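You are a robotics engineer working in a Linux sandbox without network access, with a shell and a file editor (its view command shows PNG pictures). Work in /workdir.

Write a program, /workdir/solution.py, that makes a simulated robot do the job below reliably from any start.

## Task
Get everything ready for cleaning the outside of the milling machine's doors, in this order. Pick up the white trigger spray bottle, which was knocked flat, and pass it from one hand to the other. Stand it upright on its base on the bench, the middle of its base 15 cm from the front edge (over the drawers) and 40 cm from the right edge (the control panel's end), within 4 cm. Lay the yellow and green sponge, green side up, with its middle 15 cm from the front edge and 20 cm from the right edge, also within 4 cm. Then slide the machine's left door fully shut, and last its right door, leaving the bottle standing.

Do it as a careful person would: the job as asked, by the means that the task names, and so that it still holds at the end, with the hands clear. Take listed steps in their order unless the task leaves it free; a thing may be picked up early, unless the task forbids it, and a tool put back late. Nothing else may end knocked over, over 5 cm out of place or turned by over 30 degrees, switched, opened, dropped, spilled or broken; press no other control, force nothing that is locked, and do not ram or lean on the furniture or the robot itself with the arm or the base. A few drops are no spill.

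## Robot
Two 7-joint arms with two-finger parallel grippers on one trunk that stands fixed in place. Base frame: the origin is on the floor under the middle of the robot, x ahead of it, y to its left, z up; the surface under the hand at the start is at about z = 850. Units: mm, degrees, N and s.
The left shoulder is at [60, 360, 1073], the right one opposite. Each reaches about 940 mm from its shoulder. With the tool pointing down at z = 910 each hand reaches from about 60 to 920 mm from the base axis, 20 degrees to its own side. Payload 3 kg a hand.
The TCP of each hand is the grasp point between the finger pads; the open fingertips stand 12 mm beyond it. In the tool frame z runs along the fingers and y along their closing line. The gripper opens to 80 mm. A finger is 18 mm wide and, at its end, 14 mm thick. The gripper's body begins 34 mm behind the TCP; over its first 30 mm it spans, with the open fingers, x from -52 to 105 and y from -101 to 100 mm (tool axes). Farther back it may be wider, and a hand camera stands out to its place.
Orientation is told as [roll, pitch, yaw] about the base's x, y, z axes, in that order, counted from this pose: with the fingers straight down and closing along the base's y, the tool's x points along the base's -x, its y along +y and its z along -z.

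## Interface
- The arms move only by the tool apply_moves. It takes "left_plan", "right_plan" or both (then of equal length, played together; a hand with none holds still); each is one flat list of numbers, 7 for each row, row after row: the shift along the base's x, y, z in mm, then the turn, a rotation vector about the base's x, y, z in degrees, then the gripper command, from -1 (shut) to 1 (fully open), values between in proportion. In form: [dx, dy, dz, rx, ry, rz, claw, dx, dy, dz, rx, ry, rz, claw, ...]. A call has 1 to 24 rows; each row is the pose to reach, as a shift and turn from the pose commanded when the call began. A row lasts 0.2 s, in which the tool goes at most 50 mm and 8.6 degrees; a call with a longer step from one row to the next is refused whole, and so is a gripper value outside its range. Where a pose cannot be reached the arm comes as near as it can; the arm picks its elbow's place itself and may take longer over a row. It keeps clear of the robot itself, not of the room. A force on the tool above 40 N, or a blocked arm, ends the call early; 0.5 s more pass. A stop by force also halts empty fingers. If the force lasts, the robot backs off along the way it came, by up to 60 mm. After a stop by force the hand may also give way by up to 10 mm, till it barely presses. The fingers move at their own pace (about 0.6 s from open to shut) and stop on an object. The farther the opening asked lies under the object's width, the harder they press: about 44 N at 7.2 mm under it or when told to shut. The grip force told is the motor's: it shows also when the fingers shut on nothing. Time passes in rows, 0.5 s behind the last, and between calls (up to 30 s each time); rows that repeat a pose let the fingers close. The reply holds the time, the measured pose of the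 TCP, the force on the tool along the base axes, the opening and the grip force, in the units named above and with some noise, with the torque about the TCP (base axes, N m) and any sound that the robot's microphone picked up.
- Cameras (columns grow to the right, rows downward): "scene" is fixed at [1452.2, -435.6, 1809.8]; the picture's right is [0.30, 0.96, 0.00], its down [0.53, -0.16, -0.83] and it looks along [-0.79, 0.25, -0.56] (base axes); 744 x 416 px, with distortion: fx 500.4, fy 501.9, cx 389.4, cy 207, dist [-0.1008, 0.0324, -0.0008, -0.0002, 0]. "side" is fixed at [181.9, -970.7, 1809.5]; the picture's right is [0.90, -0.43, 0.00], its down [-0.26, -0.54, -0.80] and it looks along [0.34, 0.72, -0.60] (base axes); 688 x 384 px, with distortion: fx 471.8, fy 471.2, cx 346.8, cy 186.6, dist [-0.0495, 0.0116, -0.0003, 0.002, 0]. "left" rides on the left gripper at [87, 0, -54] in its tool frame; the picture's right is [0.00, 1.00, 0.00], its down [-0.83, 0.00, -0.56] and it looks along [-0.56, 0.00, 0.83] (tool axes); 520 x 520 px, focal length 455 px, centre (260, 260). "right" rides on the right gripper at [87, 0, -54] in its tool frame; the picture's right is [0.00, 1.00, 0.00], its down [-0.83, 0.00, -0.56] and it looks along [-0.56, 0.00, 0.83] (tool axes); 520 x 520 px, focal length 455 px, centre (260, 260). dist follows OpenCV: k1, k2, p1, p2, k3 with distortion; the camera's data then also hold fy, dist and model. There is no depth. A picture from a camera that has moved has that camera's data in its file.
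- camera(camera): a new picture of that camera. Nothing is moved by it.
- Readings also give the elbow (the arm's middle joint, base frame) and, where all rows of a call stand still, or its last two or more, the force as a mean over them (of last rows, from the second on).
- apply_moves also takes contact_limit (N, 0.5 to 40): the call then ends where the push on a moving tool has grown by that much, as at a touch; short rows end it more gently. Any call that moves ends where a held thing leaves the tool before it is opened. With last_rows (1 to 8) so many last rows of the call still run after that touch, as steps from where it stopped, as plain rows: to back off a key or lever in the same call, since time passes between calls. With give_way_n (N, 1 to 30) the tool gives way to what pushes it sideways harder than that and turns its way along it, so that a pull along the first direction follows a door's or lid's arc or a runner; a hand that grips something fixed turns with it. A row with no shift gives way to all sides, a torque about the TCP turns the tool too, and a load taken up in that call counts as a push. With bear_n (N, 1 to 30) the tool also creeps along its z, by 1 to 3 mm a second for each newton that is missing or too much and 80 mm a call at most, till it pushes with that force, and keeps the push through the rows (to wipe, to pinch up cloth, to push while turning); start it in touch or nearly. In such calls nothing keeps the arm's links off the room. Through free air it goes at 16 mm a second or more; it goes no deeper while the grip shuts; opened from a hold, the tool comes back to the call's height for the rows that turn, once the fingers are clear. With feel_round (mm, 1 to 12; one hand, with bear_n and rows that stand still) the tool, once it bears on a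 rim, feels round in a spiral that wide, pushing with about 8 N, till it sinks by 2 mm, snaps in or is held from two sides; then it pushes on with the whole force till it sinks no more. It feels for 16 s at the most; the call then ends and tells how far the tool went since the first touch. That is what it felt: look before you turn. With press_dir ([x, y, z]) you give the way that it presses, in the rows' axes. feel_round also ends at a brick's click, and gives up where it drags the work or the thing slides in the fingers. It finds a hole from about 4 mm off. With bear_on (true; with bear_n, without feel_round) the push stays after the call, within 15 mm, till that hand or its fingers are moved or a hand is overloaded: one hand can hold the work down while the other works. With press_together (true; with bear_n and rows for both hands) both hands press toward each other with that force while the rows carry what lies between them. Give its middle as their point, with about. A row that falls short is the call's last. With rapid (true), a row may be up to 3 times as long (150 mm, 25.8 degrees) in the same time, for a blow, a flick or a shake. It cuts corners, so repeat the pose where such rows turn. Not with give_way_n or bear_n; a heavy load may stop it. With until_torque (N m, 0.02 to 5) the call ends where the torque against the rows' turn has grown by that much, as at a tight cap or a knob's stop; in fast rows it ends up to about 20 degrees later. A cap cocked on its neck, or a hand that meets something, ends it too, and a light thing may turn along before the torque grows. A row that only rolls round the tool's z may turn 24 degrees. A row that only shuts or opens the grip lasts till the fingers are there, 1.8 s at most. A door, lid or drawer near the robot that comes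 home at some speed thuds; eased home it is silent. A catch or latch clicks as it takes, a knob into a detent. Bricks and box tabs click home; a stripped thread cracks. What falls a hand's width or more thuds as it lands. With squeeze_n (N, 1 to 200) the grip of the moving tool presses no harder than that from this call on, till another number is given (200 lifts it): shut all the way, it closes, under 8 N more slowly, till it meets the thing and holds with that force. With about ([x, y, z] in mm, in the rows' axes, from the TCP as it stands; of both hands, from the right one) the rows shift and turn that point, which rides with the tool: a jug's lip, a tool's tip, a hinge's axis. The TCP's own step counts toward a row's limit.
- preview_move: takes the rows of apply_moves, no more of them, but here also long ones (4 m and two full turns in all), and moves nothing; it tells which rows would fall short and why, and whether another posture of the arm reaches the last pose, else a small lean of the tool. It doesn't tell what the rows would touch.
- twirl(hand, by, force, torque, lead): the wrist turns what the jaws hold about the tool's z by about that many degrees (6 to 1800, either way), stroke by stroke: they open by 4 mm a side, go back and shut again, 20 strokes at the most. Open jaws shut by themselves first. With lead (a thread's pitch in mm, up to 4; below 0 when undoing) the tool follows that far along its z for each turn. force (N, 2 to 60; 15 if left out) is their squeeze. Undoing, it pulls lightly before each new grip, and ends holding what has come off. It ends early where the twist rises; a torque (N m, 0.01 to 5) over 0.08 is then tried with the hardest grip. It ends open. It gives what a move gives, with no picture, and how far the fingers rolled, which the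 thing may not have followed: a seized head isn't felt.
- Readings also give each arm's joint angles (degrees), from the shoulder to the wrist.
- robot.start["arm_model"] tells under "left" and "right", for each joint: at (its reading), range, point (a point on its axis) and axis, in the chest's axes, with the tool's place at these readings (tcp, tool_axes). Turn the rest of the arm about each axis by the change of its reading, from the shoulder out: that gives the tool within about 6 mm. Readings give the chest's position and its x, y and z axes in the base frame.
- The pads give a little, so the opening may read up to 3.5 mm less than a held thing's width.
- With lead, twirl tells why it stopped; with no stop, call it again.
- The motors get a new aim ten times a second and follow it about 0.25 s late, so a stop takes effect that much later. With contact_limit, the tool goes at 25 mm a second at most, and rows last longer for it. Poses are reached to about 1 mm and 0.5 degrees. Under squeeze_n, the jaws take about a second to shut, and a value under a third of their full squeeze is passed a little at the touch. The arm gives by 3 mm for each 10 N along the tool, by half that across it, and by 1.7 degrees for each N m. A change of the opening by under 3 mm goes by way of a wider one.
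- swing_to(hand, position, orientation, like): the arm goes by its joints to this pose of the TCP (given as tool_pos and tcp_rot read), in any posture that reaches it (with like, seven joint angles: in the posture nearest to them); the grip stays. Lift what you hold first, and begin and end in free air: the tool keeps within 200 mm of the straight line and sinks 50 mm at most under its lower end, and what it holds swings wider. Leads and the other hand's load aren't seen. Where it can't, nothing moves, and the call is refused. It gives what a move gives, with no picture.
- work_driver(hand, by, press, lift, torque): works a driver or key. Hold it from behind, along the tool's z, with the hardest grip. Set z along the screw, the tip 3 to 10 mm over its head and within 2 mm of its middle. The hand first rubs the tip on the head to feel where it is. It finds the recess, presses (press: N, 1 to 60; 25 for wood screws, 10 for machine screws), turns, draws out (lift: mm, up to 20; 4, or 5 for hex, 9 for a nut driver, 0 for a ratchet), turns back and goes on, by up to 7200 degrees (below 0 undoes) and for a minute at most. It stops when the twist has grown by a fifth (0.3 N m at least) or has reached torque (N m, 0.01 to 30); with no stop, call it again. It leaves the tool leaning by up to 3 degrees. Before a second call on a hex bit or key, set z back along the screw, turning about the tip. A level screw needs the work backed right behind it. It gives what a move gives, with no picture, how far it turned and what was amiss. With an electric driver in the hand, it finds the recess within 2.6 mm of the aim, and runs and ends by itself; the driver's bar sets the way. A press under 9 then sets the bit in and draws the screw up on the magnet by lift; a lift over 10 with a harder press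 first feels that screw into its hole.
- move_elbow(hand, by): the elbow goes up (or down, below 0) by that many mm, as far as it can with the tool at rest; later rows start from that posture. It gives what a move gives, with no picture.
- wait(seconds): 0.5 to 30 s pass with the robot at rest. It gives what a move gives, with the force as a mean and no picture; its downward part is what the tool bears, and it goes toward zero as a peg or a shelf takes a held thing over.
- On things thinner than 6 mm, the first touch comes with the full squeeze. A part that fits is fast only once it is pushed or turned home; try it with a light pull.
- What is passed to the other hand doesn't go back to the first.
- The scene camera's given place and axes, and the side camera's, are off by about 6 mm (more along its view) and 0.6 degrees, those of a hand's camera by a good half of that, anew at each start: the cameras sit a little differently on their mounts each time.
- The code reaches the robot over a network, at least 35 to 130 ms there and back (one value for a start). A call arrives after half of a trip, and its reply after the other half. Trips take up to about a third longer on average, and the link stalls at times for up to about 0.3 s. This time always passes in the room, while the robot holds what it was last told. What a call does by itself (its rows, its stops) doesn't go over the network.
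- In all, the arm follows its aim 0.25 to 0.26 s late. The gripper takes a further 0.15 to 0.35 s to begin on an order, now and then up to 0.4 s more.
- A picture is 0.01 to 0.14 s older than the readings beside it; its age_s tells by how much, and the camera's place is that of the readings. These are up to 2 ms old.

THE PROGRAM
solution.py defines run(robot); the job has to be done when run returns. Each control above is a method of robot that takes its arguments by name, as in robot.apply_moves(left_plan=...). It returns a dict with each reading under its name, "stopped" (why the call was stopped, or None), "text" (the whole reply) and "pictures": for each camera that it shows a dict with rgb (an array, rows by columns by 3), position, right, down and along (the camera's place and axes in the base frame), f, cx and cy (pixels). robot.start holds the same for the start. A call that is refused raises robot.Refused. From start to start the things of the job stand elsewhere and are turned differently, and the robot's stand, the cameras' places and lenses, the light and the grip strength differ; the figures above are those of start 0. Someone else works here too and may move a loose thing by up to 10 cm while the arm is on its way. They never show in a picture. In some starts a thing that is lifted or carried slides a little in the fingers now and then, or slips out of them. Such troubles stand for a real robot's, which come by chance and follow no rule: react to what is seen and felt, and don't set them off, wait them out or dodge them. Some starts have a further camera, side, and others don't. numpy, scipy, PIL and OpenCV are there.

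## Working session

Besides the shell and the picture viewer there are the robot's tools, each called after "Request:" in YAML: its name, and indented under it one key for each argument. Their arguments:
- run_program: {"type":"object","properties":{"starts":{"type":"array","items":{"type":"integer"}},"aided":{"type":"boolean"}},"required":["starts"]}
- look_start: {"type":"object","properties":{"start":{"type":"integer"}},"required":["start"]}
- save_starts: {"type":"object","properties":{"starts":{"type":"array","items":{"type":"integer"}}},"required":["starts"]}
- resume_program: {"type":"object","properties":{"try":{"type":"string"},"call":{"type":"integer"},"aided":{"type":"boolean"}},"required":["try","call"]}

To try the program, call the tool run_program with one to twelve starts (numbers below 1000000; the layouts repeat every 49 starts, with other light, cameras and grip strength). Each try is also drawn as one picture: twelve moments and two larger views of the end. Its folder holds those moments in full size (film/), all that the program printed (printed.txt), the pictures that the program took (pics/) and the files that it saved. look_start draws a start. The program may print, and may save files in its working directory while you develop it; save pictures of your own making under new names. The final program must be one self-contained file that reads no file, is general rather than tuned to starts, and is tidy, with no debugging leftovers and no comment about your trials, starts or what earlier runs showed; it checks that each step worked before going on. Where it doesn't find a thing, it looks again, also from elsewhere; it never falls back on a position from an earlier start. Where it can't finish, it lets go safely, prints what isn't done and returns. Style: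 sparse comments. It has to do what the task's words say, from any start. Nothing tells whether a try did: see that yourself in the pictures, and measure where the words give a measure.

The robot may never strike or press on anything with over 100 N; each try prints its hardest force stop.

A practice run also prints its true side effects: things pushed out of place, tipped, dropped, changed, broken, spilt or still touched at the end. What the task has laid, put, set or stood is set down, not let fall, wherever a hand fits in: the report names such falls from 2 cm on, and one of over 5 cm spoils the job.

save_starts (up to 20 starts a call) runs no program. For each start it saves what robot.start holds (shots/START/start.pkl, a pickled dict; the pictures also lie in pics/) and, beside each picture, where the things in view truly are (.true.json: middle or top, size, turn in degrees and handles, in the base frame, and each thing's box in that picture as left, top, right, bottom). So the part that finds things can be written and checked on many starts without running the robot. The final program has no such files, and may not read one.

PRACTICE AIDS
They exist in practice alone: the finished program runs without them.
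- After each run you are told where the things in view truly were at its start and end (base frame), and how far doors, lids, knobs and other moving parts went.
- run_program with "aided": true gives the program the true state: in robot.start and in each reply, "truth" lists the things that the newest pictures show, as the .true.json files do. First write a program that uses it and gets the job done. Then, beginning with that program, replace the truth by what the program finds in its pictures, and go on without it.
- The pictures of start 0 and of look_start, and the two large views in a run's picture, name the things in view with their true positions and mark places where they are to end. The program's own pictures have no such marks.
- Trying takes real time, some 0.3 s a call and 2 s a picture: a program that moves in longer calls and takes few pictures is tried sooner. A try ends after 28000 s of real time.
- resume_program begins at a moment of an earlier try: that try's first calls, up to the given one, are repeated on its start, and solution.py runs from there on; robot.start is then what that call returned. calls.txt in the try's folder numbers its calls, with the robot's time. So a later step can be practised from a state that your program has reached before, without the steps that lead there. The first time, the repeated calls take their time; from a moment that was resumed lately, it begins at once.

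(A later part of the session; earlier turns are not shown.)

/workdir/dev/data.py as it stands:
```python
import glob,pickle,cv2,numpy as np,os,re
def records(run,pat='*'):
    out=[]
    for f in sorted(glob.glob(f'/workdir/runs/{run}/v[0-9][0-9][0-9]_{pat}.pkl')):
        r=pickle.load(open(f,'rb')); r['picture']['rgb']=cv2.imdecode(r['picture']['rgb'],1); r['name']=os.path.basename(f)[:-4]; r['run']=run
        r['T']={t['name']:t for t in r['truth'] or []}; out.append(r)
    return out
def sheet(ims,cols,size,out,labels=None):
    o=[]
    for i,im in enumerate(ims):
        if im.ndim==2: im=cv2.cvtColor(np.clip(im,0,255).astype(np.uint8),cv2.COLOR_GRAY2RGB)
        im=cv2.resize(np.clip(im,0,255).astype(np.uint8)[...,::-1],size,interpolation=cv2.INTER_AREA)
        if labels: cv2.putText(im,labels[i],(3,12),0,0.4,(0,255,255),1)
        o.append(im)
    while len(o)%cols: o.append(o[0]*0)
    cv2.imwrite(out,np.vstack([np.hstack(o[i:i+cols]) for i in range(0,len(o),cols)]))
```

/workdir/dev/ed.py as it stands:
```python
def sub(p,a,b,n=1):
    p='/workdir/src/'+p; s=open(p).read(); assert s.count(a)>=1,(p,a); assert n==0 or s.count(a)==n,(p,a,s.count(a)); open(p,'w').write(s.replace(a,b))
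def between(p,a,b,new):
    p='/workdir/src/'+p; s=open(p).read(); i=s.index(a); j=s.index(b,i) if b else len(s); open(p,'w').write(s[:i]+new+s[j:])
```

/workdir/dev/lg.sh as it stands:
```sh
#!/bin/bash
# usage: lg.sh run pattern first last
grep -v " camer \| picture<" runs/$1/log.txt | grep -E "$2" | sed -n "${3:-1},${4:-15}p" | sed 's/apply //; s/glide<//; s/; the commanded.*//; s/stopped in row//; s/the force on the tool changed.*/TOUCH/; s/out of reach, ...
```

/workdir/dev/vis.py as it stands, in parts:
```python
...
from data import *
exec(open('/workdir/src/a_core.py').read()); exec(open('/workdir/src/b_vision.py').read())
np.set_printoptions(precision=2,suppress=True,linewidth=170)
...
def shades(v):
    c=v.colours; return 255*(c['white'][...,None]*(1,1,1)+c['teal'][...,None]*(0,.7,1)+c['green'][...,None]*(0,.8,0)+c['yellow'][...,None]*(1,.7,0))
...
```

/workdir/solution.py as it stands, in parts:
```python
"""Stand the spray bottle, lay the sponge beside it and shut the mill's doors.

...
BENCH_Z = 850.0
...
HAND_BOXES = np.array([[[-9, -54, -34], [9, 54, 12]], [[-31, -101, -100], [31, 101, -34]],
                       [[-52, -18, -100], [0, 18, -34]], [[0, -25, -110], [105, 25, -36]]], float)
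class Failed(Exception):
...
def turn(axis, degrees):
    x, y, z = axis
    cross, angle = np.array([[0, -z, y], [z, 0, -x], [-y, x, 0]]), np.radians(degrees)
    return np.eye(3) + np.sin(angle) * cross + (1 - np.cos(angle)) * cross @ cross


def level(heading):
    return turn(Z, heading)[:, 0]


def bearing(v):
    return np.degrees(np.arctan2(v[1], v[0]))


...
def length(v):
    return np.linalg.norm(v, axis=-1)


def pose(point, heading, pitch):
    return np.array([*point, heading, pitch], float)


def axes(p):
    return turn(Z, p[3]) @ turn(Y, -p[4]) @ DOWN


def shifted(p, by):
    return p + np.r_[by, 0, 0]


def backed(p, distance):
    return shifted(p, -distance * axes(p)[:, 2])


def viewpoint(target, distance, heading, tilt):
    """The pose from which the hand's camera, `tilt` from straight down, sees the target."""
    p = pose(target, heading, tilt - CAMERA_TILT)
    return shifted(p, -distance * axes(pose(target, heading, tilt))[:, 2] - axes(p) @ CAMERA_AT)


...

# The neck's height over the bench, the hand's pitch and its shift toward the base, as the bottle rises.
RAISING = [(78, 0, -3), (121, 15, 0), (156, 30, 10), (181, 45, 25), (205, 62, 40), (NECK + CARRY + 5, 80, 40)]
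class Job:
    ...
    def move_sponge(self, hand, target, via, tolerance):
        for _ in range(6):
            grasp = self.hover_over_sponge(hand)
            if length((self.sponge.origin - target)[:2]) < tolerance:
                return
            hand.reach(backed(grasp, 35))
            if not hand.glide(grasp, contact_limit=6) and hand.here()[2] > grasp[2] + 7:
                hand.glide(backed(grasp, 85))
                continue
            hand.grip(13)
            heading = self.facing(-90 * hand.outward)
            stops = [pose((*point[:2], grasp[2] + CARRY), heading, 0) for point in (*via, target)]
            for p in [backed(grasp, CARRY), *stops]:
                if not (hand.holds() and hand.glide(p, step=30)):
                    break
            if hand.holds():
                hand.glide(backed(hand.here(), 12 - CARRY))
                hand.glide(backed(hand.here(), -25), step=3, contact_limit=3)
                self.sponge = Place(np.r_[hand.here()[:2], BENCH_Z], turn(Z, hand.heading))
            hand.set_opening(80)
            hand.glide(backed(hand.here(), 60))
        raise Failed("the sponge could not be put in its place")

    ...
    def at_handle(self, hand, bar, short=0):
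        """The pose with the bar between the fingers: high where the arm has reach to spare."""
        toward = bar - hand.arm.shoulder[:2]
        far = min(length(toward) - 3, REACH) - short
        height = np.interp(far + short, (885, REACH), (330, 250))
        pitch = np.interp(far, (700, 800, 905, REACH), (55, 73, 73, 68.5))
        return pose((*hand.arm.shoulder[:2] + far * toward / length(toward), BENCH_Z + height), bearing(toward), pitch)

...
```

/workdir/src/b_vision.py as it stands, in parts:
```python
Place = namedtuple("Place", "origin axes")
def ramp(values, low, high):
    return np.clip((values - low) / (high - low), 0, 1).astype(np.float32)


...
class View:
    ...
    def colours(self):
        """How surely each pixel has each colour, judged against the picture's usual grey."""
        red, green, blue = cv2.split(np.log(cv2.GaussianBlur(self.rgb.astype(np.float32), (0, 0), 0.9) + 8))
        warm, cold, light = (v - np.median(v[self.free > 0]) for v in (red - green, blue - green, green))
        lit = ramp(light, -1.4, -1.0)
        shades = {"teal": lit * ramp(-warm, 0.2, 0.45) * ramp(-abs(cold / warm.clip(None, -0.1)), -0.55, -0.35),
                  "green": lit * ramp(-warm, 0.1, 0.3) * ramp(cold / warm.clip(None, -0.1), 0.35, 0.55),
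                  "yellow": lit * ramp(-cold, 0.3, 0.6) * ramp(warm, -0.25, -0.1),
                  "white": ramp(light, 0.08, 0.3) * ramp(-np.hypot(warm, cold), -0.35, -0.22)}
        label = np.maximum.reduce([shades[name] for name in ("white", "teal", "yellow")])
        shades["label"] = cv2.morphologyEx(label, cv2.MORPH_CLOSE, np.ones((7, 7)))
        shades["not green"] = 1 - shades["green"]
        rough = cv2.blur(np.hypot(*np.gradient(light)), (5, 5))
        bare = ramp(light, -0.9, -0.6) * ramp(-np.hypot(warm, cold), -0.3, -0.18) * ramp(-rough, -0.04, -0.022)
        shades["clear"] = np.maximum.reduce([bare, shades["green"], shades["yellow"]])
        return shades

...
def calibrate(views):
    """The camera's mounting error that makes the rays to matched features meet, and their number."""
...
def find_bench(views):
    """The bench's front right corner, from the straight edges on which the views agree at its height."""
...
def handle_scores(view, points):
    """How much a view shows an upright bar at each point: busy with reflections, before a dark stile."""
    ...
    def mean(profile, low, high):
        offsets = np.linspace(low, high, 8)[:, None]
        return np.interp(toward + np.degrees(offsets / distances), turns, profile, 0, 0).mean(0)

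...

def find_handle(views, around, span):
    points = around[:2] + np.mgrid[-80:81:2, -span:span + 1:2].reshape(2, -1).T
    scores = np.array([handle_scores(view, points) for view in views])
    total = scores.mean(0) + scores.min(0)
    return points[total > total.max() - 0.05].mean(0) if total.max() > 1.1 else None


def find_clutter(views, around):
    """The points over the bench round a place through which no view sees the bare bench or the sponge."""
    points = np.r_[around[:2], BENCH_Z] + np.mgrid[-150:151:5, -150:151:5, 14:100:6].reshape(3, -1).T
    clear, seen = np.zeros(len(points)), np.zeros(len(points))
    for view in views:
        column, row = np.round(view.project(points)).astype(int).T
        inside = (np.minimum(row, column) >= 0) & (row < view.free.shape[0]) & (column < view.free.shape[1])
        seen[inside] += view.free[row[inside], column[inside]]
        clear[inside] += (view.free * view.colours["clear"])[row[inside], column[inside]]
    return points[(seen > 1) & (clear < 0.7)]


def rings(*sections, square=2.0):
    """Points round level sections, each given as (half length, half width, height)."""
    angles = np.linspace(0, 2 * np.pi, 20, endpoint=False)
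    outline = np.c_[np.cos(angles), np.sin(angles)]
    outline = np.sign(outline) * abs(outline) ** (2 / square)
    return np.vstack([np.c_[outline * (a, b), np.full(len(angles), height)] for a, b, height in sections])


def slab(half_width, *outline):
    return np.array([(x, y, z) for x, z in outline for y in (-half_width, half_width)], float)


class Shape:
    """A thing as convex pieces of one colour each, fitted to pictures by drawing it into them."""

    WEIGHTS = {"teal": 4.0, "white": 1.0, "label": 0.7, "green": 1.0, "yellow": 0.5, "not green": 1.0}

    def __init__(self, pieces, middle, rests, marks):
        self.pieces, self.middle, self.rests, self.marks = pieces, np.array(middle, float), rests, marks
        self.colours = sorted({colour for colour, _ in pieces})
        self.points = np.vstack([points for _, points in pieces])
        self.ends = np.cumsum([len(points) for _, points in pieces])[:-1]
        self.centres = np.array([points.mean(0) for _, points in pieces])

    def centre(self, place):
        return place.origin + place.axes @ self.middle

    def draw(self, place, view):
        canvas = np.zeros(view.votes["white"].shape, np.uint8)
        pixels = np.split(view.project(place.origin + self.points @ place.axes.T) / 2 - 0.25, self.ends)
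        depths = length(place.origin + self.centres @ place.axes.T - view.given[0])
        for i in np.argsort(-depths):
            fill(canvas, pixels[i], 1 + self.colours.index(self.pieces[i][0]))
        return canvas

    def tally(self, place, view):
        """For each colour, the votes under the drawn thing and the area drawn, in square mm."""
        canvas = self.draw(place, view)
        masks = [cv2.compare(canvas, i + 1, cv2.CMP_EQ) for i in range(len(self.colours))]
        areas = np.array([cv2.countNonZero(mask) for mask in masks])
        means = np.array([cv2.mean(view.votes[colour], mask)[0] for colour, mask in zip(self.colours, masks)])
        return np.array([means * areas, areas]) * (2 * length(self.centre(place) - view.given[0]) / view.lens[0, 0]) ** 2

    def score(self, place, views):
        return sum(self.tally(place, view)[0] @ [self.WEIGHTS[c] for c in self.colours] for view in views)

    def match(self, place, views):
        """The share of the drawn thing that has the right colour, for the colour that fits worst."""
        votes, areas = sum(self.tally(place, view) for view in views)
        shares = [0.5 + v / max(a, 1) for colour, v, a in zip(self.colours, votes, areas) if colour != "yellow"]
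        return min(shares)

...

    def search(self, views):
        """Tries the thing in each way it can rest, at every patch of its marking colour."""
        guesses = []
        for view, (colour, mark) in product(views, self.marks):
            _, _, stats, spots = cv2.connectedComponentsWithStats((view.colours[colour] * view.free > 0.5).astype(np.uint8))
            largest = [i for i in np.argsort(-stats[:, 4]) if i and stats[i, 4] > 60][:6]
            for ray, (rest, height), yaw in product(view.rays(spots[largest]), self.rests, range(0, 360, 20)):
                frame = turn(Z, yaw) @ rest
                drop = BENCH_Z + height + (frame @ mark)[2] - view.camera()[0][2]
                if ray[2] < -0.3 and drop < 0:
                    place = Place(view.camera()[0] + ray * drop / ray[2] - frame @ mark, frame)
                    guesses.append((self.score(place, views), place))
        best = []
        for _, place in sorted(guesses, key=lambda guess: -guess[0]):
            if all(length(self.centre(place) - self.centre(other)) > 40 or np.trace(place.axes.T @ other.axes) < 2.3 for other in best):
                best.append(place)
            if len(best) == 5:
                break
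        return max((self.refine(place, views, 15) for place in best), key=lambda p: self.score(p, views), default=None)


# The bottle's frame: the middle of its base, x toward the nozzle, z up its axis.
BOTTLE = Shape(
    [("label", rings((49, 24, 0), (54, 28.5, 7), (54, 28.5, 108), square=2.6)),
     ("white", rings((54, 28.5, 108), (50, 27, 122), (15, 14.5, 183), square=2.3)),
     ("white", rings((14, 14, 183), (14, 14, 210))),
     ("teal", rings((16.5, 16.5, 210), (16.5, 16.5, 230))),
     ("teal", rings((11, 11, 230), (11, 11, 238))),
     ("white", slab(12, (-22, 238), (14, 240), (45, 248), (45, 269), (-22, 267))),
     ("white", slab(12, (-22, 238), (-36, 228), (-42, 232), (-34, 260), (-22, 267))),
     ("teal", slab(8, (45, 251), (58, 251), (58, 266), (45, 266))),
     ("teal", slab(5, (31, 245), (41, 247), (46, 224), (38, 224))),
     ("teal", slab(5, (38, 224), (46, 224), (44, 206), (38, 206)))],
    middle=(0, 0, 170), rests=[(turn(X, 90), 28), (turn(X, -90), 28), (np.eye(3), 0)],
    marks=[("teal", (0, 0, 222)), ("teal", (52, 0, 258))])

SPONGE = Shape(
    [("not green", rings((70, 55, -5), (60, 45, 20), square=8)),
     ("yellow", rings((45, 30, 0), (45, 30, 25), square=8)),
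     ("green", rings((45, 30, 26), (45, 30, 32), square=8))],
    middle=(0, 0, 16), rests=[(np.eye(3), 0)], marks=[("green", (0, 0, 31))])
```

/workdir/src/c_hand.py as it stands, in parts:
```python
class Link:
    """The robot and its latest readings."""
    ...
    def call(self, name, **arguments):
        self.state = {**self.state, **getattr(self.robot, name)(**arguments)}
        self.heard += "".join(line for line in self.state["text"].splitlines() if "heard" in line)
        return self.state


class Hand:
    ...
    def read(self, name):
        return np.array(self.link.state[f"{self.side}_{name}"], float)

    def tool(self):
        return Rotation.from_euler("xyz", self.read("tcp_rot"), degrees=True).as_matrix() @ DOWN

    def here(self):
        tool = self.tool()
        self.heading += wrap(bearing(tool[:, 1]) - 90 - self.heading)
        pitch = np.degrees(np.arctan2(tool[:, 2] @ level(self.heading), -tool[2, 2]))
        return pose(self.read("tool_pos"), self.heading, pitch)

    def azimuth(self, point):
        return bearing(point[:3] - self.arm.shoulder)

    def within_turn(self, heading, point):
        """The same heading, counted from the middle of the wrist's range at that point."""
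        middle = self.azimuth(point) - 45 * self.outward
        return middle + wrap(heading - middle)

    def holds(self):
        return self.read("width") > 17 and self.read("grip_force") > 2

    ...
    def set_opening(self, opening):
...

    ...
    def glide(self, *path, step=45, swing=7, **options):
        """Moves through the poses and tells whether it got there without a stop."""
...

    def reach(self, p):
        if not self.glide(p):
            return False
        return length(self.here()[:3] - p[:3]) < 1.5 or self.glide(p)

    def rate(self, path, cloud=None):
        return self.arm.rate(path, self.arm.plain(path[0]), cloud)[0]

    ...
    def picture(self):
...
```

```bash
cd /workdir/dev && cat > p.py <<'E'
from ed import *
between('b_vision.py','def find_handle','def find_clutter','''def find_handle(views, points):
    scores = np.array([handle_scores(view, points) for view in views])
    total = scores.mean(0) + scores.min(0)
    return points[total > total.max() - 0.05].mean(0) if total.max() > 1.15 else None


''')
between('b_vision.py','    WEIGHTS = {','    def draw','''    WEIGHTS = {"teal": 4.0, "white": 1.0, "label": 0.7, "green": 1.0, "yellow": 0.5, "not green": 1.0}
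    NEEDS = {"teal": 0.55, "white": 0.5, "label": 0.45, "green": 0.8, "yellow": 0.45, "not green": 0.75}

    def __init__(self, name, pieces, middle, rests, marks):
        self.name, self.pieces, self.rests, self.marks = name, pieces, rests, marks
        self.middle = np.array(middle, float)
        self.colours = sorted({colour for colour, _ in pieces})
        self.points = np.vstack([points for _, points in pieces])
        self.ends = np.cumsum([len(points) for _, points in pieces])[:-1]
        self.centres = np.array([points.mean(0) for _, points in pieces])

    def centre(self, place):
        return place.origin + place.axes @ self.middle

    def cloud(self, place):
        skins = [np.linspace(points[:-20], points[20:], 4) if len(points) > 20 else points for _, points in self.pieces]
        return place.origin + np.vstack([skin.reshape(-1, 3) for skin in skins])[::2] @ place.axes.T

''')
between('b_vision.py','    def match','    def search','''    def fits(self, place, views):
        """Whether enough of the drawn thing has the right colour, for each of its colours."""
        votes, areas = sum(self.tally(place, view) for view in views)
        return areas.sum() > 1500 and all(0.5 + votes / np.maximum(areas, 1) > [self.NEEDS[c] for c in self.colours])

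    def refine(self, place, views):
        """Shifts and turns the thing on its level until it suits the pictures best."""
        def moved(x):
            frame = turn(Z, x[2] / 2) @ place.axes
            return Place(self.centre(place) + (x[0], x[1], 0) - frame @ self.middle, frame)

        x = np.zeros(3)
        for size in (14, 4):
            options = {"initial_simplex": x + np.vstack([0 * x, size * np.eye(3)]), "xatol": 0.2, "fatol": 1e9, "maxfev": 180}
            x = minimize(lambda x: -self.score(moved(x), views), x, method="Nelder-Mead", options=options).x
        return moved(x)

''')
sub('b_vision.py','''        return max((self.refine(place, views, 15) for place in best), key=lambda p: self.score(p, views), default=None)
''','''        return self.choose(best, views)

    def choose(self, guesses, views):
        places = [self.refine(place, views) for place in guesses]
        return max((p for p in places if self.fits(p, views)), key=lambda p: self.score(p, views), default=None)
''')
between('b_vision.py','BOTTLE = Shape(',None,'''BOTTLE = Shape(
    "bottle",
    [("label", rings((48, 22, 0), (53, 24, 7), (53, 24, 92), square=2.6)),
     ("white", rings((53, 24, 92), (46, 22, 120), (11, 11, 185), square=2.3)),
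     ("white", rings((13, 13, 185), (13, 13, 207))),
     ("teal", rings((15, 15, 207), (15, 15, 226.5))),
     ("teal", rings((10.5, 10.5, 226.5), (10.5, 10.5, 236))),
     ("white", slab(10, (-22, 236), (14, 238), (43.5, 249), (43.5, 268), (-22, 266))),
     ("white", slab(10, (-22, 236), (-37, 233), (-32, 258), (-22, 266))),
     ("teal", slab(5.5, (43.5, 250.5), (56, 250.5), (56, 265), (43.5, 265))),
     ("teal", slab(5, (31.5, 245), (37, 247), (45, 224), (38, 224))),
     ("teal", slab(5, (38, 224), (45, 224), (43, 202), (39, 202)))],
    middle=(0, 0, 170), rests=[(turn(X, 90), 27), (turn(X, -90), 27), (np.eye(3), 0)],
    marks=[("teal", (0, 0, 220)), ("teal", (50, 0, 258))])

SPONGE = Shape(
    "sponge",
    [("not green", rings((70, 55, -5), (60, 45, 20), square=8)),
     ("yellow", rings((45, 30, 0), (45, 30, 25), square=8)),
     ("green", rings((45, 30, 26), (45, 30, 32), square=8))],
    middle=(0, 0, 16), rests=[(np.eye(3), 0)], marks=[("green", (0, 0, 31))])


''')
sub('b_vision.py','''        shades["clear"] = np.maximum.reduce([bare, shades["green"], shades["yellow"]])
''','''        shades["clear"] = np.maximum.reduce([bare, shades["green"], shades["yellow"]])
''')
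sub('c_hand.py','''    def holds(self):''','''    def along(self, heading, point):
        """That heading or its opposite, whichever suits the wrist better."""
        return min((self.within_turn(h, point) for h in (heading, heading + 180)),
                   key=lambda h: abs(h - self.azimuth(point) + 45 * self.outward))

    def holds(self):''')
between('c_hand.py','    def reach(','    def rate(','''    def feel(self, p, force):
        """Moves gently to a pose, in two parts so that the second makes up for the arm's give."""
        distance = length(p[:3] - self.here()[:3])
        near = p + (self.here() - p) * min(40 / max(distance, 1), 1)
        return all(self.glide(goal, step=10, contact_limit=force) for goal in (near, p))

    def lower(self, depth, force):
        self.glide(shifted(self.here(), -depth * Z), step=3, contact_limit=force)

    def withdraw(self, opening, distance=110):
        self.set_opening(opening)
        self.glide(backed(self.here(), distance), step=20)

''')
E
python3 p.py; cat > /workdir/src/d_job.py <<'E'
# Places on the bench, from its front edge and its right edge.
BOTTLE_GOAL, SPONGE_GOAL = (150, 400), (150, 200)
PASSING_PLACE, SPONGE_WAITS = (150, 450), (175, 90)
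DOORS_MEET = (648, 480)

LOOKOUTS = [(x, y) for x in (420, 640) for y in (-420, -140, 140, 420)]
NECK, HEAD, CARRY = 192, 254, 40
REACH = 942

# The neck's height over the bench, the hand's pitch and its shift toward the base, as the bottle rises.
RAISING = [(78, 0, -3), (121, 15, 0), (156, 30, 10), (181, 45, 25), (205, 62, 40), (NECK + CARRY + 5, 80, 40)]


def stands(bottle):
    return bottle.axes[2, 2] > 0.9


def agree(a, b):
    return length(a[:3] - b[:3]) < 12 and abs(a[3] - b[3]) < 8


class Job:
    def __init__(self, robot):
        self.link = Link(robot)
        self.hands = self.left, self.right = Hand(self.link, "left"), Hand(self.link, "right")
        self.bench = self.bottle = self.sponge = self.receiver = None
        self.views = []

    def spot(self, from_front, from_right, height=0):
        return self.bench.origin + self.bench.axes @ (from_front, from_right, height)

    def facing(self, heading):
        return bearing(self.bench.axes[:, 0]) + heading

    def other(self, hand):
        return self.right if hand is self.left else self.left

    def travel(self, hand, p):
        return hand.travel(p, BOTTLE.cloud(self.bottle) if self.bottle else None)

    def rest(self, hand):
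        p, home = hand.here(), pose((400, 520 * hand.outward, BENCH_Z + 430), 25 * hand.outward, 0)
        if p[4] > 80:
            hand.glide(shifted(p, 100 * Z - 150 * level(p[3])) - (0, 0, 0, 0, 45))
        if length(p[:3] - home[:3]) > 30:
            self.travel(hand, home)

    def go(self, hand, p):
        self.rest(self.other(hand))
        return self.travel(hand, p)

    # Looking

    def look(self, hand, target, distance, heading, tilt):
        self.go(hand, viewpoint(target, distance, hand.within_turn(heading, target), tilt))
        return hand.picture()

    def circle(self, hand, point, stations):
        views = [self.look(hand, np.r_[point[:2], BENCH_Z], distance, -heading * hand.outward, tilt)
                 for distance, heading, tilt in stations]
        self.views += views
        return views

    def survey(self):
        first = {hand: hand.picture() for hand in self.hands}
        for hand in self.hands:
            views = [first[hand]]
            for point in ((610, 230 * hand.outward), (640, 60 * hand.outward)):
                views += self.circle(hand, point, [(430, -35, 22), (520, 10, 2), (400, 55, 28), (440, 110, 14)])
                hand.mount[:], matches = calibrate(views)
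                if matches > 100:
                    break
        for point in ((400, -420), (360, -540), (460, -320)):
            self.bench = find_bench(self.circle(self.right, point, [(470, 55, 20), (520, 0, 4), (470, -30, 22)]))
            if self.bench:
                return
        raise Failed("the bench's edges were not found")

    def inspect(self, shape, point, hand):
        if point[1] * hand.outward < -260:
            hand = self.other(hand)
        return shape.search(self.circle(hand, (np.clip(point[0], 330, 680), point[1]), [(540, 25, 26), (540, 85, 26)]))

    def find(self, shape, near, hand):
        """Looks for a thing where it should be, then all over the bench."""
        for point in [near[:2], *sorted(LOOKOUTS, key=lambda point: length(point - near[:2]))]:
            place = self.inspect(shape, point, hand)
            if place and length(shape.centre(place)[:2] - point) > 150:
                place = self.inspect(shape, shape.centre(place), hand)
            if place:
                return place
        raise Failed(f"the {shape.name} was not found")

    # The sponge

    def sponge_grasp(self, hand, shift=0, twist=0, height=27):
        centre = self.sponge.origin + height * Z
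        heading = hand.along(bearing(self.sponge.axes[:, 0]), centre)
        return pose(centre + shift * level(heading), heading + twist, 0)

    def roomiest_grip(self, hand, refused):
        """The shift, twist and height of the grasp that best keeps the hand off the sponge's neighbours."""
        clutter = np.vstack([find_clutter(self.views, self.sponge.origin), BOTTLE.cloud(self.bottle)])
        clutter = clutter[(abs((clutter - self.sponge.origin) @ self.sponge.axes) > (49, 34, 200)).any(1)]

        def cost(grip):
            grasp = self.sponge_grasp(hand, *grip)
            local = (clutter - grasp[:3]) @ axes(grasp)
            gaps = np.min([np.maximum(low - local, local - high).max(1) for low, high in HAND_BOXES], axis=0)
            repeats = sum(length(np.subtract(grip, tried)) < 17 for tried in refused)
            return np.sqrt((ramp(-gaps, -7, 0) ** 2).sum()) + length(np.subtract(grip, (0, 0, 27)) / (24, 16, 5)) + 4 * repeats

        return min(product((0, -12, 12, -24, 24), (0, -10, 10, -20, 20), (27, 32)), key=cost)

    def take_sponge(self, hand, grip):
        hand.set_opening(80)
        for _ in range(3):
            grasp = self.sponge_grasp(hand, *grip)
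            self.go(hand, backed(grasp, 85))
            seen = SPONGE.search([hand.picture()])
            if seen is None:
                return False
            self.sponge = seen
            if agree(grasp, self.sponge_grasp(hand, *grip)):
                grasp = self.sponge_grasp(hand, *grip)
                if hand.feel(grasp, 6) or hand.here()[2] < BENCH_Z + 34:
                    hand.grip(13)
                return hand.holds()
        return False

    def carry_sponge(self, hand, route, shift):
        start, heading = hand.here(), self.facing(-90 * hand.outward)
        stops = [pose(self.spot(*place, start[2] - BENCH_Z + CARRY) + shift * level(heading), heading, 0) for place in route]
        for p in [backed(start, CARRY), *stops]:
            if not (hand.holds() and hand.glide(p, step=30)):
                break
        if hand.holds():
            hand.lower(CARRY + 12, 3)
        self.sponge = Place(np.r_[hand.here()[:2], BENCH_Z], turn(Z, hand.heading))

    def move_sponge(self, goal, tolerance):
        refused = []
        for _ in range(8):
            self.sponge = self.find(SPONGE, self.sponge.origin if self.sponge else self.spot(240, 620), self.right)
            if length(self.sponge.origin - self.spot(*goal)) < tolerance:
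                return
            # A sponge that comes from the left is led round the front of the bench's other things.
            from_right = (self.sponge.origin - self.bench.origin) @ self.bench.axes[:, 1]
            hand, route = self.right, [(205, y) for y in (380, 200) if goal[1] < y < from_right - 60] + [goal]
            grasp = self.sponge_grasp(hand)
            if hand.rate([backed(grasp, 85), grasp]) < 8 and grasp[1] > 0:
                hand, route = self.left, [(200, 520)]
            grip = self.roomiest_grip(hand, refused)
            if self.take_sponge(hand, grip):
                self.carry_sponge(hand, route, grip[0])
                refused = []
            else:
                refused.append(grip)
            hand.withdraw(80, 70)
        raise Failed("the sponge could not be put in its place")

    # The bottle

    def upright(self, hand, base, grip):
        """The pose that holds the upright bottle by its neck from the side or by its head from above."""
        if grip == NECK:
            return pose(base + NECK * Z, self.facing(-90 * hand.outward), 90)
        return pose(base + HEAD * Z, self.facing(0), 0)

    def bottle_grasp(self, hand):
        origin, (nozzle, _, axis) = self.bottle.origin, self.bottle.axes.T
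        if stands(self.bottle):
            return pose(origin + HEAD * Z, hand.along(bearing(nozzle), origin), 0)
        neck = origin + NECK * axis - 2 * nozzle
        return pose(neck, hand.within_turn(bearing(axis), neck), 0)

    def lifting(self, hand, grasp, destination, swing):
        """The path that raises the bottle, after swinging a lying one round its base, and carries it."""
        if stands(self.bottle):
            return [backed(grasp, CARRY), self.upright(hand, destination + CARRY * Z, HEAD)]
        base = np.r_[grasp[:2], BENCH_Z] - NECK * level(grasp[3])

        def stage(swing, height, pitch, shift):
            return pose(base + (NECK - shift) * level(grasp[3] + swing) + height * Z, grasp[3] + swing, pitch)

        arc = np.linspace(0, swing, abs(swing) // 30 + 1)
        path = [stage(0, *RAISING[0]), *(stage(a, *RAISING[1]) for a in arc), *(stage(swing, *s) for s in RAISING[2:])]
        start, end = path[-1], self.upright(hand, destination + CARRY * Z, NECK)
        turned = pose(start[:3] + 0.15 * (end - start)[:3], (start[3] + end[3]) / 2, 88)
        return path + [turned, backed(end, 120) + (0, 0, 0, 0, 8), end]

    def plan_lift(self, destination):
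        def worth(plan):
            hand, swing = plan
            grasp = self.bottle_grasp(hand)
            room = hand.rate([backed(grasp, 95), grasp, *self.lifting(hand, grasp, destination, swing)])
            return min(room, 12) - abs(swing) / 30 + 3 * hand.outward

        swings = [0] if stands(self.bottle) else range(-180, 181, 45)
        return max(product([self.receiver] if self.receiver else self.hands, swings), key=worth)

    def take_bottle(self, hand):
        hand.set_opening(52 if stands(self.bottle) else 48)
        for _ in range(3):
            grasp = self.bottle_grasp(hand)
            self.go(hand, backed(grasp, 95))
            views = [hand.picture()]
            seen = BOTTLE.choose([self.bottle], views)
            if seen is None:
                return False
            self.bottle = seen
            if agree(grasp, self.bottle_grasp(hand)):
                if hand.feel(self.bottle_grasp(hand), 8):
                    hand.grip(200)
                return hand.holds()
        return False

    def hanging(self, hand, grip):
        """Where the bottle is if it hangs upright from the hand."""
        p = hand.here()
        return Place(p[:3] - grip * Z, turn(Z, p[3] + 90 * (grip == NECK)))

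    def pass_bottle(self, giver, grip):
        taker, second = self.other(giver), NECK + HEAD - grip
        self.link.call("wait", seconds=0.6)
        grasp = self.upright(taker, self.bottle.origin, second)
        taker.set_opening(52 if second == HEAD else 48)
        self.travel(taker, backed(grasp, 85))
        guesses = [Place(self.bottle.origin, turn(Z, angle) @ self.bottle.axes) for angle in (0, 180)]
        seen = BOTTLE.choose(guesses, [taker.picture()]) if second == HEAD else None
        if seen and length(seen.origin - self.bottle.origin) < 40:
            grasp = self.upright(taker, seen.origin, second)
        if giver.holds() and taker.glide(backed(grasp, 70)) and taker.feel(grasp, 6):
            taker.grip(200)
        if not taker.holds():
            taker.withdraw(52)
            self.rest(taker)
            return False
        self.receiver = taker
        giver.withdraw(42 if grip == NECK else 52)
        return True

    def move_bottle(self):
        goal = self.spot(*BOTTLE_GOAL)
        destination = goal if self.receiver else self.spot(*PASSING_PLACE)
        hand, swing = self.plan_lift(destination)
        grip = HEAD if stands(self.bottle) else NECK
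        if self.take_bottle(hand):
            path = self.lifting(hand, hand.here(), destination, swing)
            carried = all(hand.glide(p, step=18, swing=5) and hand.holds() for p in path)
            self.bottle = self.hanging(hand, grip)
            if carried and not self.receiver and self.pass_bottle(hand, grip):
                hand, grip = self.receiver, NECK + HEAD - grip
                if hand.holds():
                    hand.glide(self.upright(hand, goal + CARRY * Z, grip), step=15)
            if hand.holds():
                hand.lower(CARRY + 18, 4)
            self.bottle = self.hanging(hand, grip)
        hand.withdraw(60 if grip == HEAD else 48)

    def stand_bottle(self):
        for _ in range(8):
            if self.receiver and stands(self.bottle) and length(self.bottle.origin - self.spot(*BOTTLE_GOAL)) < 25:
                return
            self.move_bottle()
            self.find_bottle()
        raise Failed("the bottle could not be stood in its place")

    def find_bottle(self):
        near = BOTTLE.centre(self.bottle) if self.bottle else self.spot(190, 840)
        self.bottle = self.find(BOTTLE, near, self.receiver or self.left)

    # The doors

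    def locate_handle(self, hand):
        self.rest(self.other(hand))
        hand.set_opening(80)
        for aside in (385, 230, 80):
            target = self.spot(DOORS_MEET[0], DOORS_MEET[1] + aside * hand.outward, 320)
            points = np.array([self.spot(DOORS_MEET[0] + x, DOORS_MEET[1] + y * hand.outward)[:2]
                               for x in range(-60, 61, 2) for y in range(max(aside - 110, 10), aside + 110, 2)])
            ahead = hand.azimuth(target) / 2
            bar = find_handle([self.look(hand, target, 360, ahead + h, 81) for h in (-22, 22, 0)], points)
            if bar is not None:
                return bar
        raise Failed(f"the {hand.side} door's handle was not found")

    def at_handle(self, hand, bar, short=0):
        """The pose with the bar between the fingers: high where the arm has reach to spare."""
        toward = bar - hand.arm.shoulder[:2]
        far = min(length(toward) - 3, REACH) - short
        height = np.interp(far + short, (885, REACH), (330, 250))
        pitch = np.interp(far, (700, 800, 905, REACH), (55, 73, 73, 68.5))
        return pose((*hand.arm.shoulder[:2] + far * toward / length(toward), BENCH_Z + height), bearing(toward), pitch)

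    def slide_door(self, hand, bar):
        """Leads the handle between loose fingers until the door stops, and tells whether it is shut."""
        way = -hand.outward * self.bench.axes[:2, 1]
        hand.set_opening(66)
        self.travel(hand, self.at_handle(hand, bar, 110))
        self.link.heard, travel, stalls = "", 0, 0
        if hand.feel(self.at_handle(hand, bar), 8):
            hand.set_opening(34)
            while travel < 450 and stalls < 2 and "click" not in self.link.heard:
                before = hand.here()
                moved = hand.glide(self.at_handle(hand, bar + (travel + 25) * way), step=5, contact_limit=24)
                gain = (hand.here() - before)[:2] @ way
                travel += 25 if moved else max(gain, 0)
                stalls = stalls + 1 if gain < 4 else 0
            hand.set_opening(44)
        hand.glide(shifted(hand.here(), 40 * Z - 110 * level(hand.heading)) - (0, 0, 0, 0, 12))
        home = bar + ((self.spot(*DOORS_MEET)[:2] - bar) @ way - 31) * way
        seen = find_handle([hand.picture()], home + np.arange(-30, 31)[:, None] * way)
        stopped = "click" in self.link.heard or stalls == 2
        return stopped and seen is not None and length(seen - home) < 12

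    def shut_door(self, hand):
        for _ in range(3):
            if self.slide_door(hand, self.locate_handle(hand)):
                return
        raise Failed(f"the {hand.side} door did not shut")

    # The whole job

    def clear_the_way(self):
        """Parks the sponge beyond its place, since the arm can't fetch it past the standing bottle."""
        self.survey()
        self.find_bottle()
        self.move_sponge(SPONGE_WAITS, 45)

    def check_bench(self):
        self.find_bottle()
        self.stand_bottle()
        self.move_sponge(SPONGE_GOAL, 30)

    def finish(self):
        for hand in self.hands:
            if hand.holds():
                hand.lower(hand.here()[2] - BENCH_Z, 4)
                hand.withdraw(min(hand.read("width") + 22, 80))
        for hand in self.hands:
            self.rest(hand)


def run(robot):
    job = Job(robot)
    steps = [("move the sponge out of the way", job.clear_the_way),
             ("pass the bottle and stand it up", job.stand_bottle),
             ("lay the sponge", lambda: job.move_sponge(SPONGE_GOAL, 18)),
             ("shut the left door", lambda: job.shut_door(job.left)),
             ("shut the right door", lambda: job.shut_door(job.right)),
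             ("check the bottle and the sponge", job.check_bench)]
    try:
        while steps:
            steps[0][1]()
            steps.pop(0)
    except (Failed, robot.Refused) as reason:
        print(f"Stopped: {reason}. Not done: {'; '.join(name for name, _ in steps)}.")
    job.finish()
E
cd /workdir && cat > dev/log.py <<'E'


# ---- practice overlay: logging
import pickle, sys, traceback, time
_log = open("log.txt", "w")
_n = [0]
def _truth(state, name):
    for t in state.get("truth") or []:
        if t["name"] == name: return t
_I = lambda v: [int(round(x)) for x in v]
def note(*a):
    print(*a, file=_log); _log.flush()
_call = Link.call
def _logged(self, name, **kw):
    st = _call(self, name, **kw); _n[0] += 1
    f = sys._getframe(1); names = []
    while f and len(names) < 5:
        if f.f_code.co_name not in ("send", "<genexpr>", "<listcomp>", "<dictcomp>", "_pic", "w", "go") and f.f_code.co_name not in names: names.append(f.f_code.co_name)
        f = f.f_back
    side = kw.get("hand") or kw.get("camera") or ("left" if "left_plan" in kw else "right")
    b, s = _truth(st, "spray bottle"), _truth(st, "sponge")
    d = [_truth(st, x + " sliding door") for x in ("left", "right")]
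    note(_n[0], st["time_s"], name[:5], "<".join(names[:4]), side[0], _I(st[side + "_tool_pos"]), "F", _I(st[side + "_wrist_force"]), "w", st[side + "_width"], int(st[side + "_grip_force"]),
         "q", _I(st[side + "_joint angles"]), *(("B", _I(b["centre"]), b["yaw"], b.get("tilt")) if b else ()), *(("S", _I(s["centre"])) if s else ()), *[x["now"] for x in d if x],
         (st["stopped"] or "")[:110], *[l[:110] for l in st["text"].splitlines() if "heard" in l or "short" in l])
    return st
Link.call = _logged
_picture = Hand.picture
def _pic(self):
    v = _picture(self); st = self.link.state
    who = sys._getframe(1)
    while who.f_code.co_name in ("look", "<listcomp>", "<dictcomp>", "circle", "inspect", "find", "w"): who = who.f_back
    p = dict(st["pictures"][self.side]); p["rgb"] = cv2.imencode(".png", p["rgb"])[1]
    pickle.dump(dict(picture=p, tcp=self.read("tool_pos"), tool=self.tool(), width=self.read("width"), truth=st.get("truth"), mount=self.mount.copy()),
                open(f"v{_n[0]:03d}_{self.side}_{who.f_code.co_name}.pkl", "wb"))
    return v
Hand.picture = _pic
def _fmt(r):
    if isinstance(r, Place): return f"{_I(r.origin)} x{bearing(r.axes[:,0]):.0f} " + ("up" if r.axes[2,2] > .9 else f"z{bearing(r.axes[:,2]):.0f}")
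    if isinstance(r, tuple): return " ".join(map(_fmt, r))
    if isinstance(r, Hand): return r.side
    if isinstance(r, np.ndarray): return str(r.round(1).tolist())
    return str(r)
def _wrap(owner, name):
    f = owner[name] if isinstance(owner, dict) else getattr(owner, name)
    def w(*a, **k):
        t = time.process_time(); r = f(*a, **k); note("#", _n[0], name, *[x.name for x in a if isinstance(x, Shape)], _fmt(r), f"{time.process_time()-t:.0f}s"); return r
    owner.__setitem__(name, w) if isinstance(owner, dict) else setattr(owner, name, w)
for _k in ("calibrate", "find_bench", "find_handle"): _wrap(globals(), _k)
for _k in ("roomiest_grip", "take_sponge", "plan_lift", "take_bottle", "pass_bottle", "slide_door"): _wrap(Job, _k)
_wrap(Shape, "choose")
_fits = Shape.fits
def _f2(self, place, views):
    r = _fits(self, place, views); v, a = sum(self.tally(place, x) for x in views)
    note("%", _n[0], self.name, r, _fmt(place), _I(100 * (0.5 + v / np.maximum(a, 1))), int(self.score(place, views))); return r
Shape.fits = _f2
E
cat src/[a-d]_*.py dev/log.py > solution.py && python3 -c "import ast;ast.parse(open('solution.py').read())" && python3 -m pyflakes solution.py 2>/dev/null | head
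```

```text
(no output)
```

Request:
run_program:
  starts: [9,27]
  aided: true

```text
start 9: the program ran to its end; ended at 413 s after 263 calls; force stops 1, the hardest at 40 N; side effects: none; picture: runs/014_start9/film.png
truly, at the start (base frame, mm): spray bottle middle [488.0, 326.0, 877.0], turned -55.0 degrees; loading bench top [585.0, 75.0, 850.0], turned -90.0 degrees; sponge middle [525.0, 234.0, 866.0]; left sliding door middle [1019.0, 491.0, 1372.0], slid to 353.0 (shut 0.0, open 353.0); right sliding door middle [1019.0, -627.0, 1372.0], slid to 353.0 (shut 0.0, open 353.0)
truly, at the end (base frame, mm): spray bottle middle [425.0, -148.0, 985.0], turned 0.0 degrees; loading bench top [585.0, 75.0, 850.0], turned -90.0 degrees; sponge middle [425.0, -343.0, 866.0]; left sliding door middle [1019.0, 138.0, 1372.0], slid to -0.0 (shut 0.0, open 353.0); right sliding door middle [1019.0, -274.0, 1372.0], slid to -0.0 (shut 0.0, open 353.0); spray bottle trigger middle [388.0, -148.0, 1075.0], turned to -0.0 degrees (shut 0.0, open 20.0)
truly, parts that move: left sliding door slides from 0 (shut) to 353 (open) mm: 353 at the start, -0 to 353 on the way, -0 at the end; right sliding door slides from 0 (shut) to 353 (open) mm: 353 at the start, -0 to 353 on the way, -0 at the end; chuck lever turns from 0 (shut) to 100 (open) degrees: 90.2 at the start, 90.2 to 90.2 on the way, 90.2 at the end; right chuck jaw slides from 0 (shut) to 10 (open) mm: 7.9 at the start, 7.9 to 7.9 on the way, 7.9 at the end; left chuck jaw slides from 0 (shut) to 10 (open) mm: 7.9 at the start, 7.9 to 7.9 on the way, 7.9 at the end; rear chuck jaw slides from 0 (shut) to 10 (open) mm: 7.9 at the start, 7.9 to 7.9 on the way, 7.9 at the end; spray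 bottle trigger turns from 0 (shut) to 20 (open) degrees: -0 at the start, -0 to -0 on the way, -0 at the end; air valve lever turns from 0 (shut) to 90 (open) degrees: 90 at the start, 90 to 90 on the way, 90 at the end

start 27: the program ran to its end; ended at 529 s after 333 calls; force stops 1, the hardest at 40 N; side effects: none; picture: runs/014_start27/film.png
truly, at the start (base frame, mm): spray bottle middle [413.0, 311.0, 877.0], turned -51.0 degrees; loading bench top [535.0, 75.0, 850.0], turned -90.0 degrees; sponge middle [602.0, -21.0, 866.0]; left sliding door middle [969.0, 491.0, 1372.0], slid to 353.0 (shut 0.0, open 353.0); right sliding door middle [969.0, -626.0, 1372.0], slid to 353.0 (shut 0.0, open 353.0)
truly, at the end (base frame, mm): spray bottle middle [371.0, -148.0, 985.0], turned 0.0 degrees; loading bench top [535.0, 75.0, 850.0], turned -90.0 degrees; sponge middle [378.0, -350.0, 866.0]; left sliding door middle [969.0, 138.0, 1372.0], slid to 0.1 (shut 0.0, open 353.0); right sliding door middle [969.0, -273.0, 1372.0], slid to -0.0 (shut 0.0, open 353.0); spray bottle trigger middle [334.0, -148.0, 1075.0], turned to -0.0 degrees (shut 0.0, open 20.0); scrap tin middle [560.0, 610.0, 880.0], turned -90.0 degrees
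truly, parts that move: left sliding door slides from 0 (shut) to 353 (open) mm: 353 at the start, 0 to 353 on the way, 0.1 at the end; right sliding door slides from 0 (shut) to 353 (open) mm: 353 at the start, -0 to 353 on the way, -0 at the end; chuck lever turns from 0 (shut) to 100 (open) degrees: 90.2 at the start, 90.2 to 90.2 on the way, 90.2 at the end; right chuck jaw slides from 0 (shut) to 10 (open) mm: 7.9 at the start, 7.9 to 7.9 on the way, 7.9 at the end; left chuck jaw slides from 0 (shut) to 10 (open) mm: 7.9 at the start, 7.9 to 7.9 on the way, 7.9 at the end; rear chuck jaw slides from 0 (shut) to 10 (open) mm: 7.9 at the start, 7.9 to 7.9 on the way, 7.9 at the end; spray bottle trigger turns from 0 (shut) to 20 (open) degrees: -0 at the start, -0 to -0 on the way, -0 at the end; air valve lever turns from 0 (shut) to 90 (open) degrees: 90 at the start, 90 to 90 on the way, 90 at the end
```

```bash
cd /workdir && cat > dev/dec.sh <<'E'
#!/bin/bash
# decisions of a run on one line
grep "^#" runs/$1/log.txt | sed -E 's/^# //; s/ [0-9]s$//; s/choose //; s/, /,/g; s/,850\]/]/; s/calibrate \[[^]]*\]/cal/; s/take_/t_/; s/find_//; s/roomiest_//' | tr '\n' ';' | cut -c1-${2:-1500}; echo
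E
chmod +x dev/dec.sh; for s in 9 27; do dev/dec.sh 014_start$s; grep -E "limit|exceed|above|blocked|40 N" runs/014_start$s/log.txt | cut -c1-330 | head -4; done; grep -c . runs/014_start9/log.txt
```

```text
21 cal 542;37 cal 466;48 bench [276,-548] x0 up;55 bottle [602,401,877] x124 z-146;62 sponge [525,234] x100 up;68 sponge [525,234] x-80 up;68 grip -24 -20 27;71 sponge [524,231] x-77 up;74 t_sponge True;86 sponge [470,-173] x95 up;86 grip 0 0 27;89 sponge [470,-175] x96 up;92 t_sponge True;106 sponge [449,-458] x90 up;106 plan_lift left 0;112 bottle [599,403,877] x125 z-145;115 t_bottle True;131 bottle [425,-100,891] x-172 up;137 pass_bottle True;151 bottle [425,-150] x179 up;157 sponge [450,-458] x90 up;157 grip 0 0 27;161 sponge [450,-460] x-90 up;164 t_sponge True;177 sponge [424,-345] x91 up;187 handle [934.9,313.1];211 handle [934.9,-41.0];211 slide_door True;221 handle [934.9,-452.4];245 handle [934.9,-100.0];245 slide_door True;255 bottle [426,-149] x179 up;261 sponge [425,-344] x91 up;

207 332.0 apply glide<slide_door<shut_door<<lambda> l [915, -38, 1098] F [0, 0, 0] w 38.8 0 q [22, 71, 8, 32, -15, 9, 8] B [425, -148, 985] 0.0 0 S [425, -343, 866] -0.0 353.0 stopped in row 3 (left hand): the force on the tool passed its limit at 40 N (the readings are from after the  heard: click
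21 cal 417;39 cal 489;48 bench [225,-546] x-0 up;57 bottle [519,393,877] x128 z-142;64 sponge [603,-21] x107 up;70 sponge [603,-20] x-74 up;70 grip 24 -10 32;73 sponge None;73 t_sponge False;80 sponge [603,-20] x106 up;80 grip 0 -10 32;83 sponge [602,-22] x103 up;86 t_sponge True;98 sponge [568,-78] x-70 up;98 grip 24 20 27;101 sponge None;101 t_sponge False;108 sponge [569,-77] x-68 up;108 grip 24 0 27;111 sponge None;111 t_sponge False;118 sponge [569,-77] x111 up;118 grip 0 20 32;121 sponge [567,-80] x-72 up;124 t_sponge True;137 sponge [431,-277] x86 up;137 grip 24 10 27;140 sponge None;140 t_sponge False;151 sponge [430,-277] x-94 up;151 grip 0 20 27;154 sponge [430,-280] x-97 up;157 t_sponge True;169 sponge [403,-455] x74 up;169 plan_lift left 0;175 bottle [518,393,877] x129 z-141;178 t_bottle True;194 bottle [380,-98,891] x-177 up;200 pass_bottle True;214 bottle [373,-147] x179 up;222 sponge [402,-456] x73 up;222 grip 0 0 27;226 sponge [402,-457] x73 up;229 t_sponge True;240 sponge [380,-348] x-91 up;253 handle [880.6,312.8];276 handle [877.5,-42.7];276 slide_door True;288 handle [886.1,-452.1];312 handle [889.2,-97.8];312 slide_door True;322 bottle [373,-148] x179 up;330 sponge [379,-349] x-91 up;

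310 498.9 apply glide<slide_door<shut_door<<lambda> r [865, -97, 1188] F [0, -4, 0] w 45.2 1 q [17, 34, 1, 84, -4, -10, 3] B [371, -148, 985] 0.0 0 S [378, -350, 866] 0.1 -0.0 stopped in row 3 (right hand): the force on the tool passed its limit at 40 N (the readings are from after the
359
```

```bash
cd /workdir && dev/lg.sh 014_start27 "take_sponge|carry_sponge|withdraw<move_sp" 1 40 215 | sed -E 's/q \[[^]]*\]//; s/<move_sponge//; s/<clear_the_way//; s/B \[[^]]*\] [^ ]* [^ ]*//; s/353.0//g' | head -24; grep -E "^% (73|101|111|140) " runs/014_start27/log.txt | head; dev/lg.sh 014_start27 "slide_door" 1 100 200 | sed -E 's/q \[[^]]*\]//; s/<shut_door<<lambda>//; s/B \[[^]]*\] [^ ]* [^ ]*//;s/S \[[^]]*\]//' | tail -8
cd dev; cat > s1.py <<'E'
from vis import *
R=records('014_start27','*take_sponge')
sheet([r['picture']['rgb'] for r in R[:8]],8,(240,240),'m1.png',[r['name'] for r in R[:16]])
E
python3 s1.py
```

```text
71 98.9 travel<take_sponge r [597,4,968] F [-1,0,0] w 80.1 0   S [602,-21,866]   
# 73 take_sponge False 1s
74 101.7 withdraw r [596,2,1037] F [0,0,0] w 80.1 0   S [602,-21,866]   
81 113.3 travel<take_sponge r [603,-20,968] F [0,0,1] w 80.1 0   S [602,-21,866]   
84 117.0 feel<take_sponge r [602,-22,921] F [0,1,-1] w 80.1 0   S [602,-21,866]   
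85 119.2 feel<take_sponge r [603,-22,882] F [0,0,1] w 80.1 0   S [602,-21,866]   
86 123.3 grip<take_sponge r [603,-21,884] F [0,0,4] w 30.5 9   S [603,-21,867]   
# 86 take_sponge True 0s
87 124.5 carry_sponge r [604,-20,922] F [0,-1,0] w 25.7 8   S [603,-19,899]   
88 126.2 carry_sponge r [515,-93,922] F [-1,0,1] w 0.0 18   S [567,-79,868]    6 (right hand): the held thing left the tool
89 128.4 set_opening<withdraw r [516,-94,921] F [0,0,0] w 80.0 0   S [567,-79,868]   
90 129.8 withdraw r [517,-94,991] F [0,0,0] w 80.0 0   S [567,-79,868]   
99 143.6 travel<take_sponge r [559,-55,961] F [0,0,1] w 80.0 0   S [567,-79,868]   
# 101 take_sponge False 1s
102 146.6 withdraw r [560,-55,1031] F [1,0,1] w 80.0 0   S [567,-79,868]   
109 159.6 travel<take_sponge r [561,-54,960] F [-1,1,1] w 80.0 0   S [567,-79,868]   
# 111 take_sponge False 1s
112 162.6 withdraw r [560,-54,1031] F [0,0,0] w 80.0 0   S [567,-79,868]   
119 175.0 travel<take_sponge r [570,-75,968] F [-1,0,0] w 80.0 0   S [567,-79,868]   
122 179.0 feel<take_sponge r [567,-79,922] F [0,0,0] w 80.0 0   S [567,-79,868]   
123 181.2 feel<take_sponge r [567,-80,882] F [0,0,-1] w 80.0 0   S [567,-79,868]   
124 185.5 grip<take_sponge r [567,-80,883] F [0,-1,4] w 30.7 8   S [567,-80,868]   
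# 124 take_sponge True 1s
125 187.6 carry_sponge r [566,-79,922] F [0,0,0] w 37.5 5   S [566,-79,902]   
% 73 sponge False [602, -21, 850] x-70 up [100, 84, 8] 4667
% 73 sponge False [602, -21, 850] x109 up [100, 84, 1] 4660
% 73 sponge False [602, -22, 850] x-70 up [100, 83, 15] 4663
% 73 sponge False [602, -22, 850] x109 up [100, 84, 7] 4655
% 73 sponge False [611, -30, 850] x37 up [78, 81, 8] 3259
% 101 sponge False [566, -80, 850] x106 up [100, 86, 12] 4926
% 101 sponge False [567, -80, 850] x-75 up [100, 86, 15] 4930
% 101 sponge False [567, -80, 850] x-76 up [100, 86, 6] 4933
% 101 sponge False [567, -80, 850] x105 up [100, 86, 7] 4935
% 101 sponge False [563, -91, 850] x171 up [79, 77, 0] 3178
304 487.8 slide_door r [886,-179,1179] F [1,-11,-1] w 36.4 5    -0.0 83.6 
305 489.5 slide_door r [885,-152,1180] F [1,-10,-2] w 36.0 4    -0.0 56.6 
306 491.1 slide_door r [887,-129,1180] F [0,-12,0] w 36.7 5    -0.0 35.3 
307 493.1 slide_door r [887,-102,1180] F [5,-11,-1] w 36.5 5    -0.0 7.8 
308 494.7 slide_door r [889,-90,1180] F [8,-26,0] w 40.1 13    -0.0 -0.0  heard: click
309 497.9 set_opening<slide_door r [891,-92,1180] F [-1,0,0] w 44.5 0    -0.0 -0.0 
310 498.9 slide_door r [865,-97,1188] F [0,-4,0] w 45.2 1    0.1 -0.0  3 (right hand): the force on the tool passed its 
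# 312 slide_door True 0s
```

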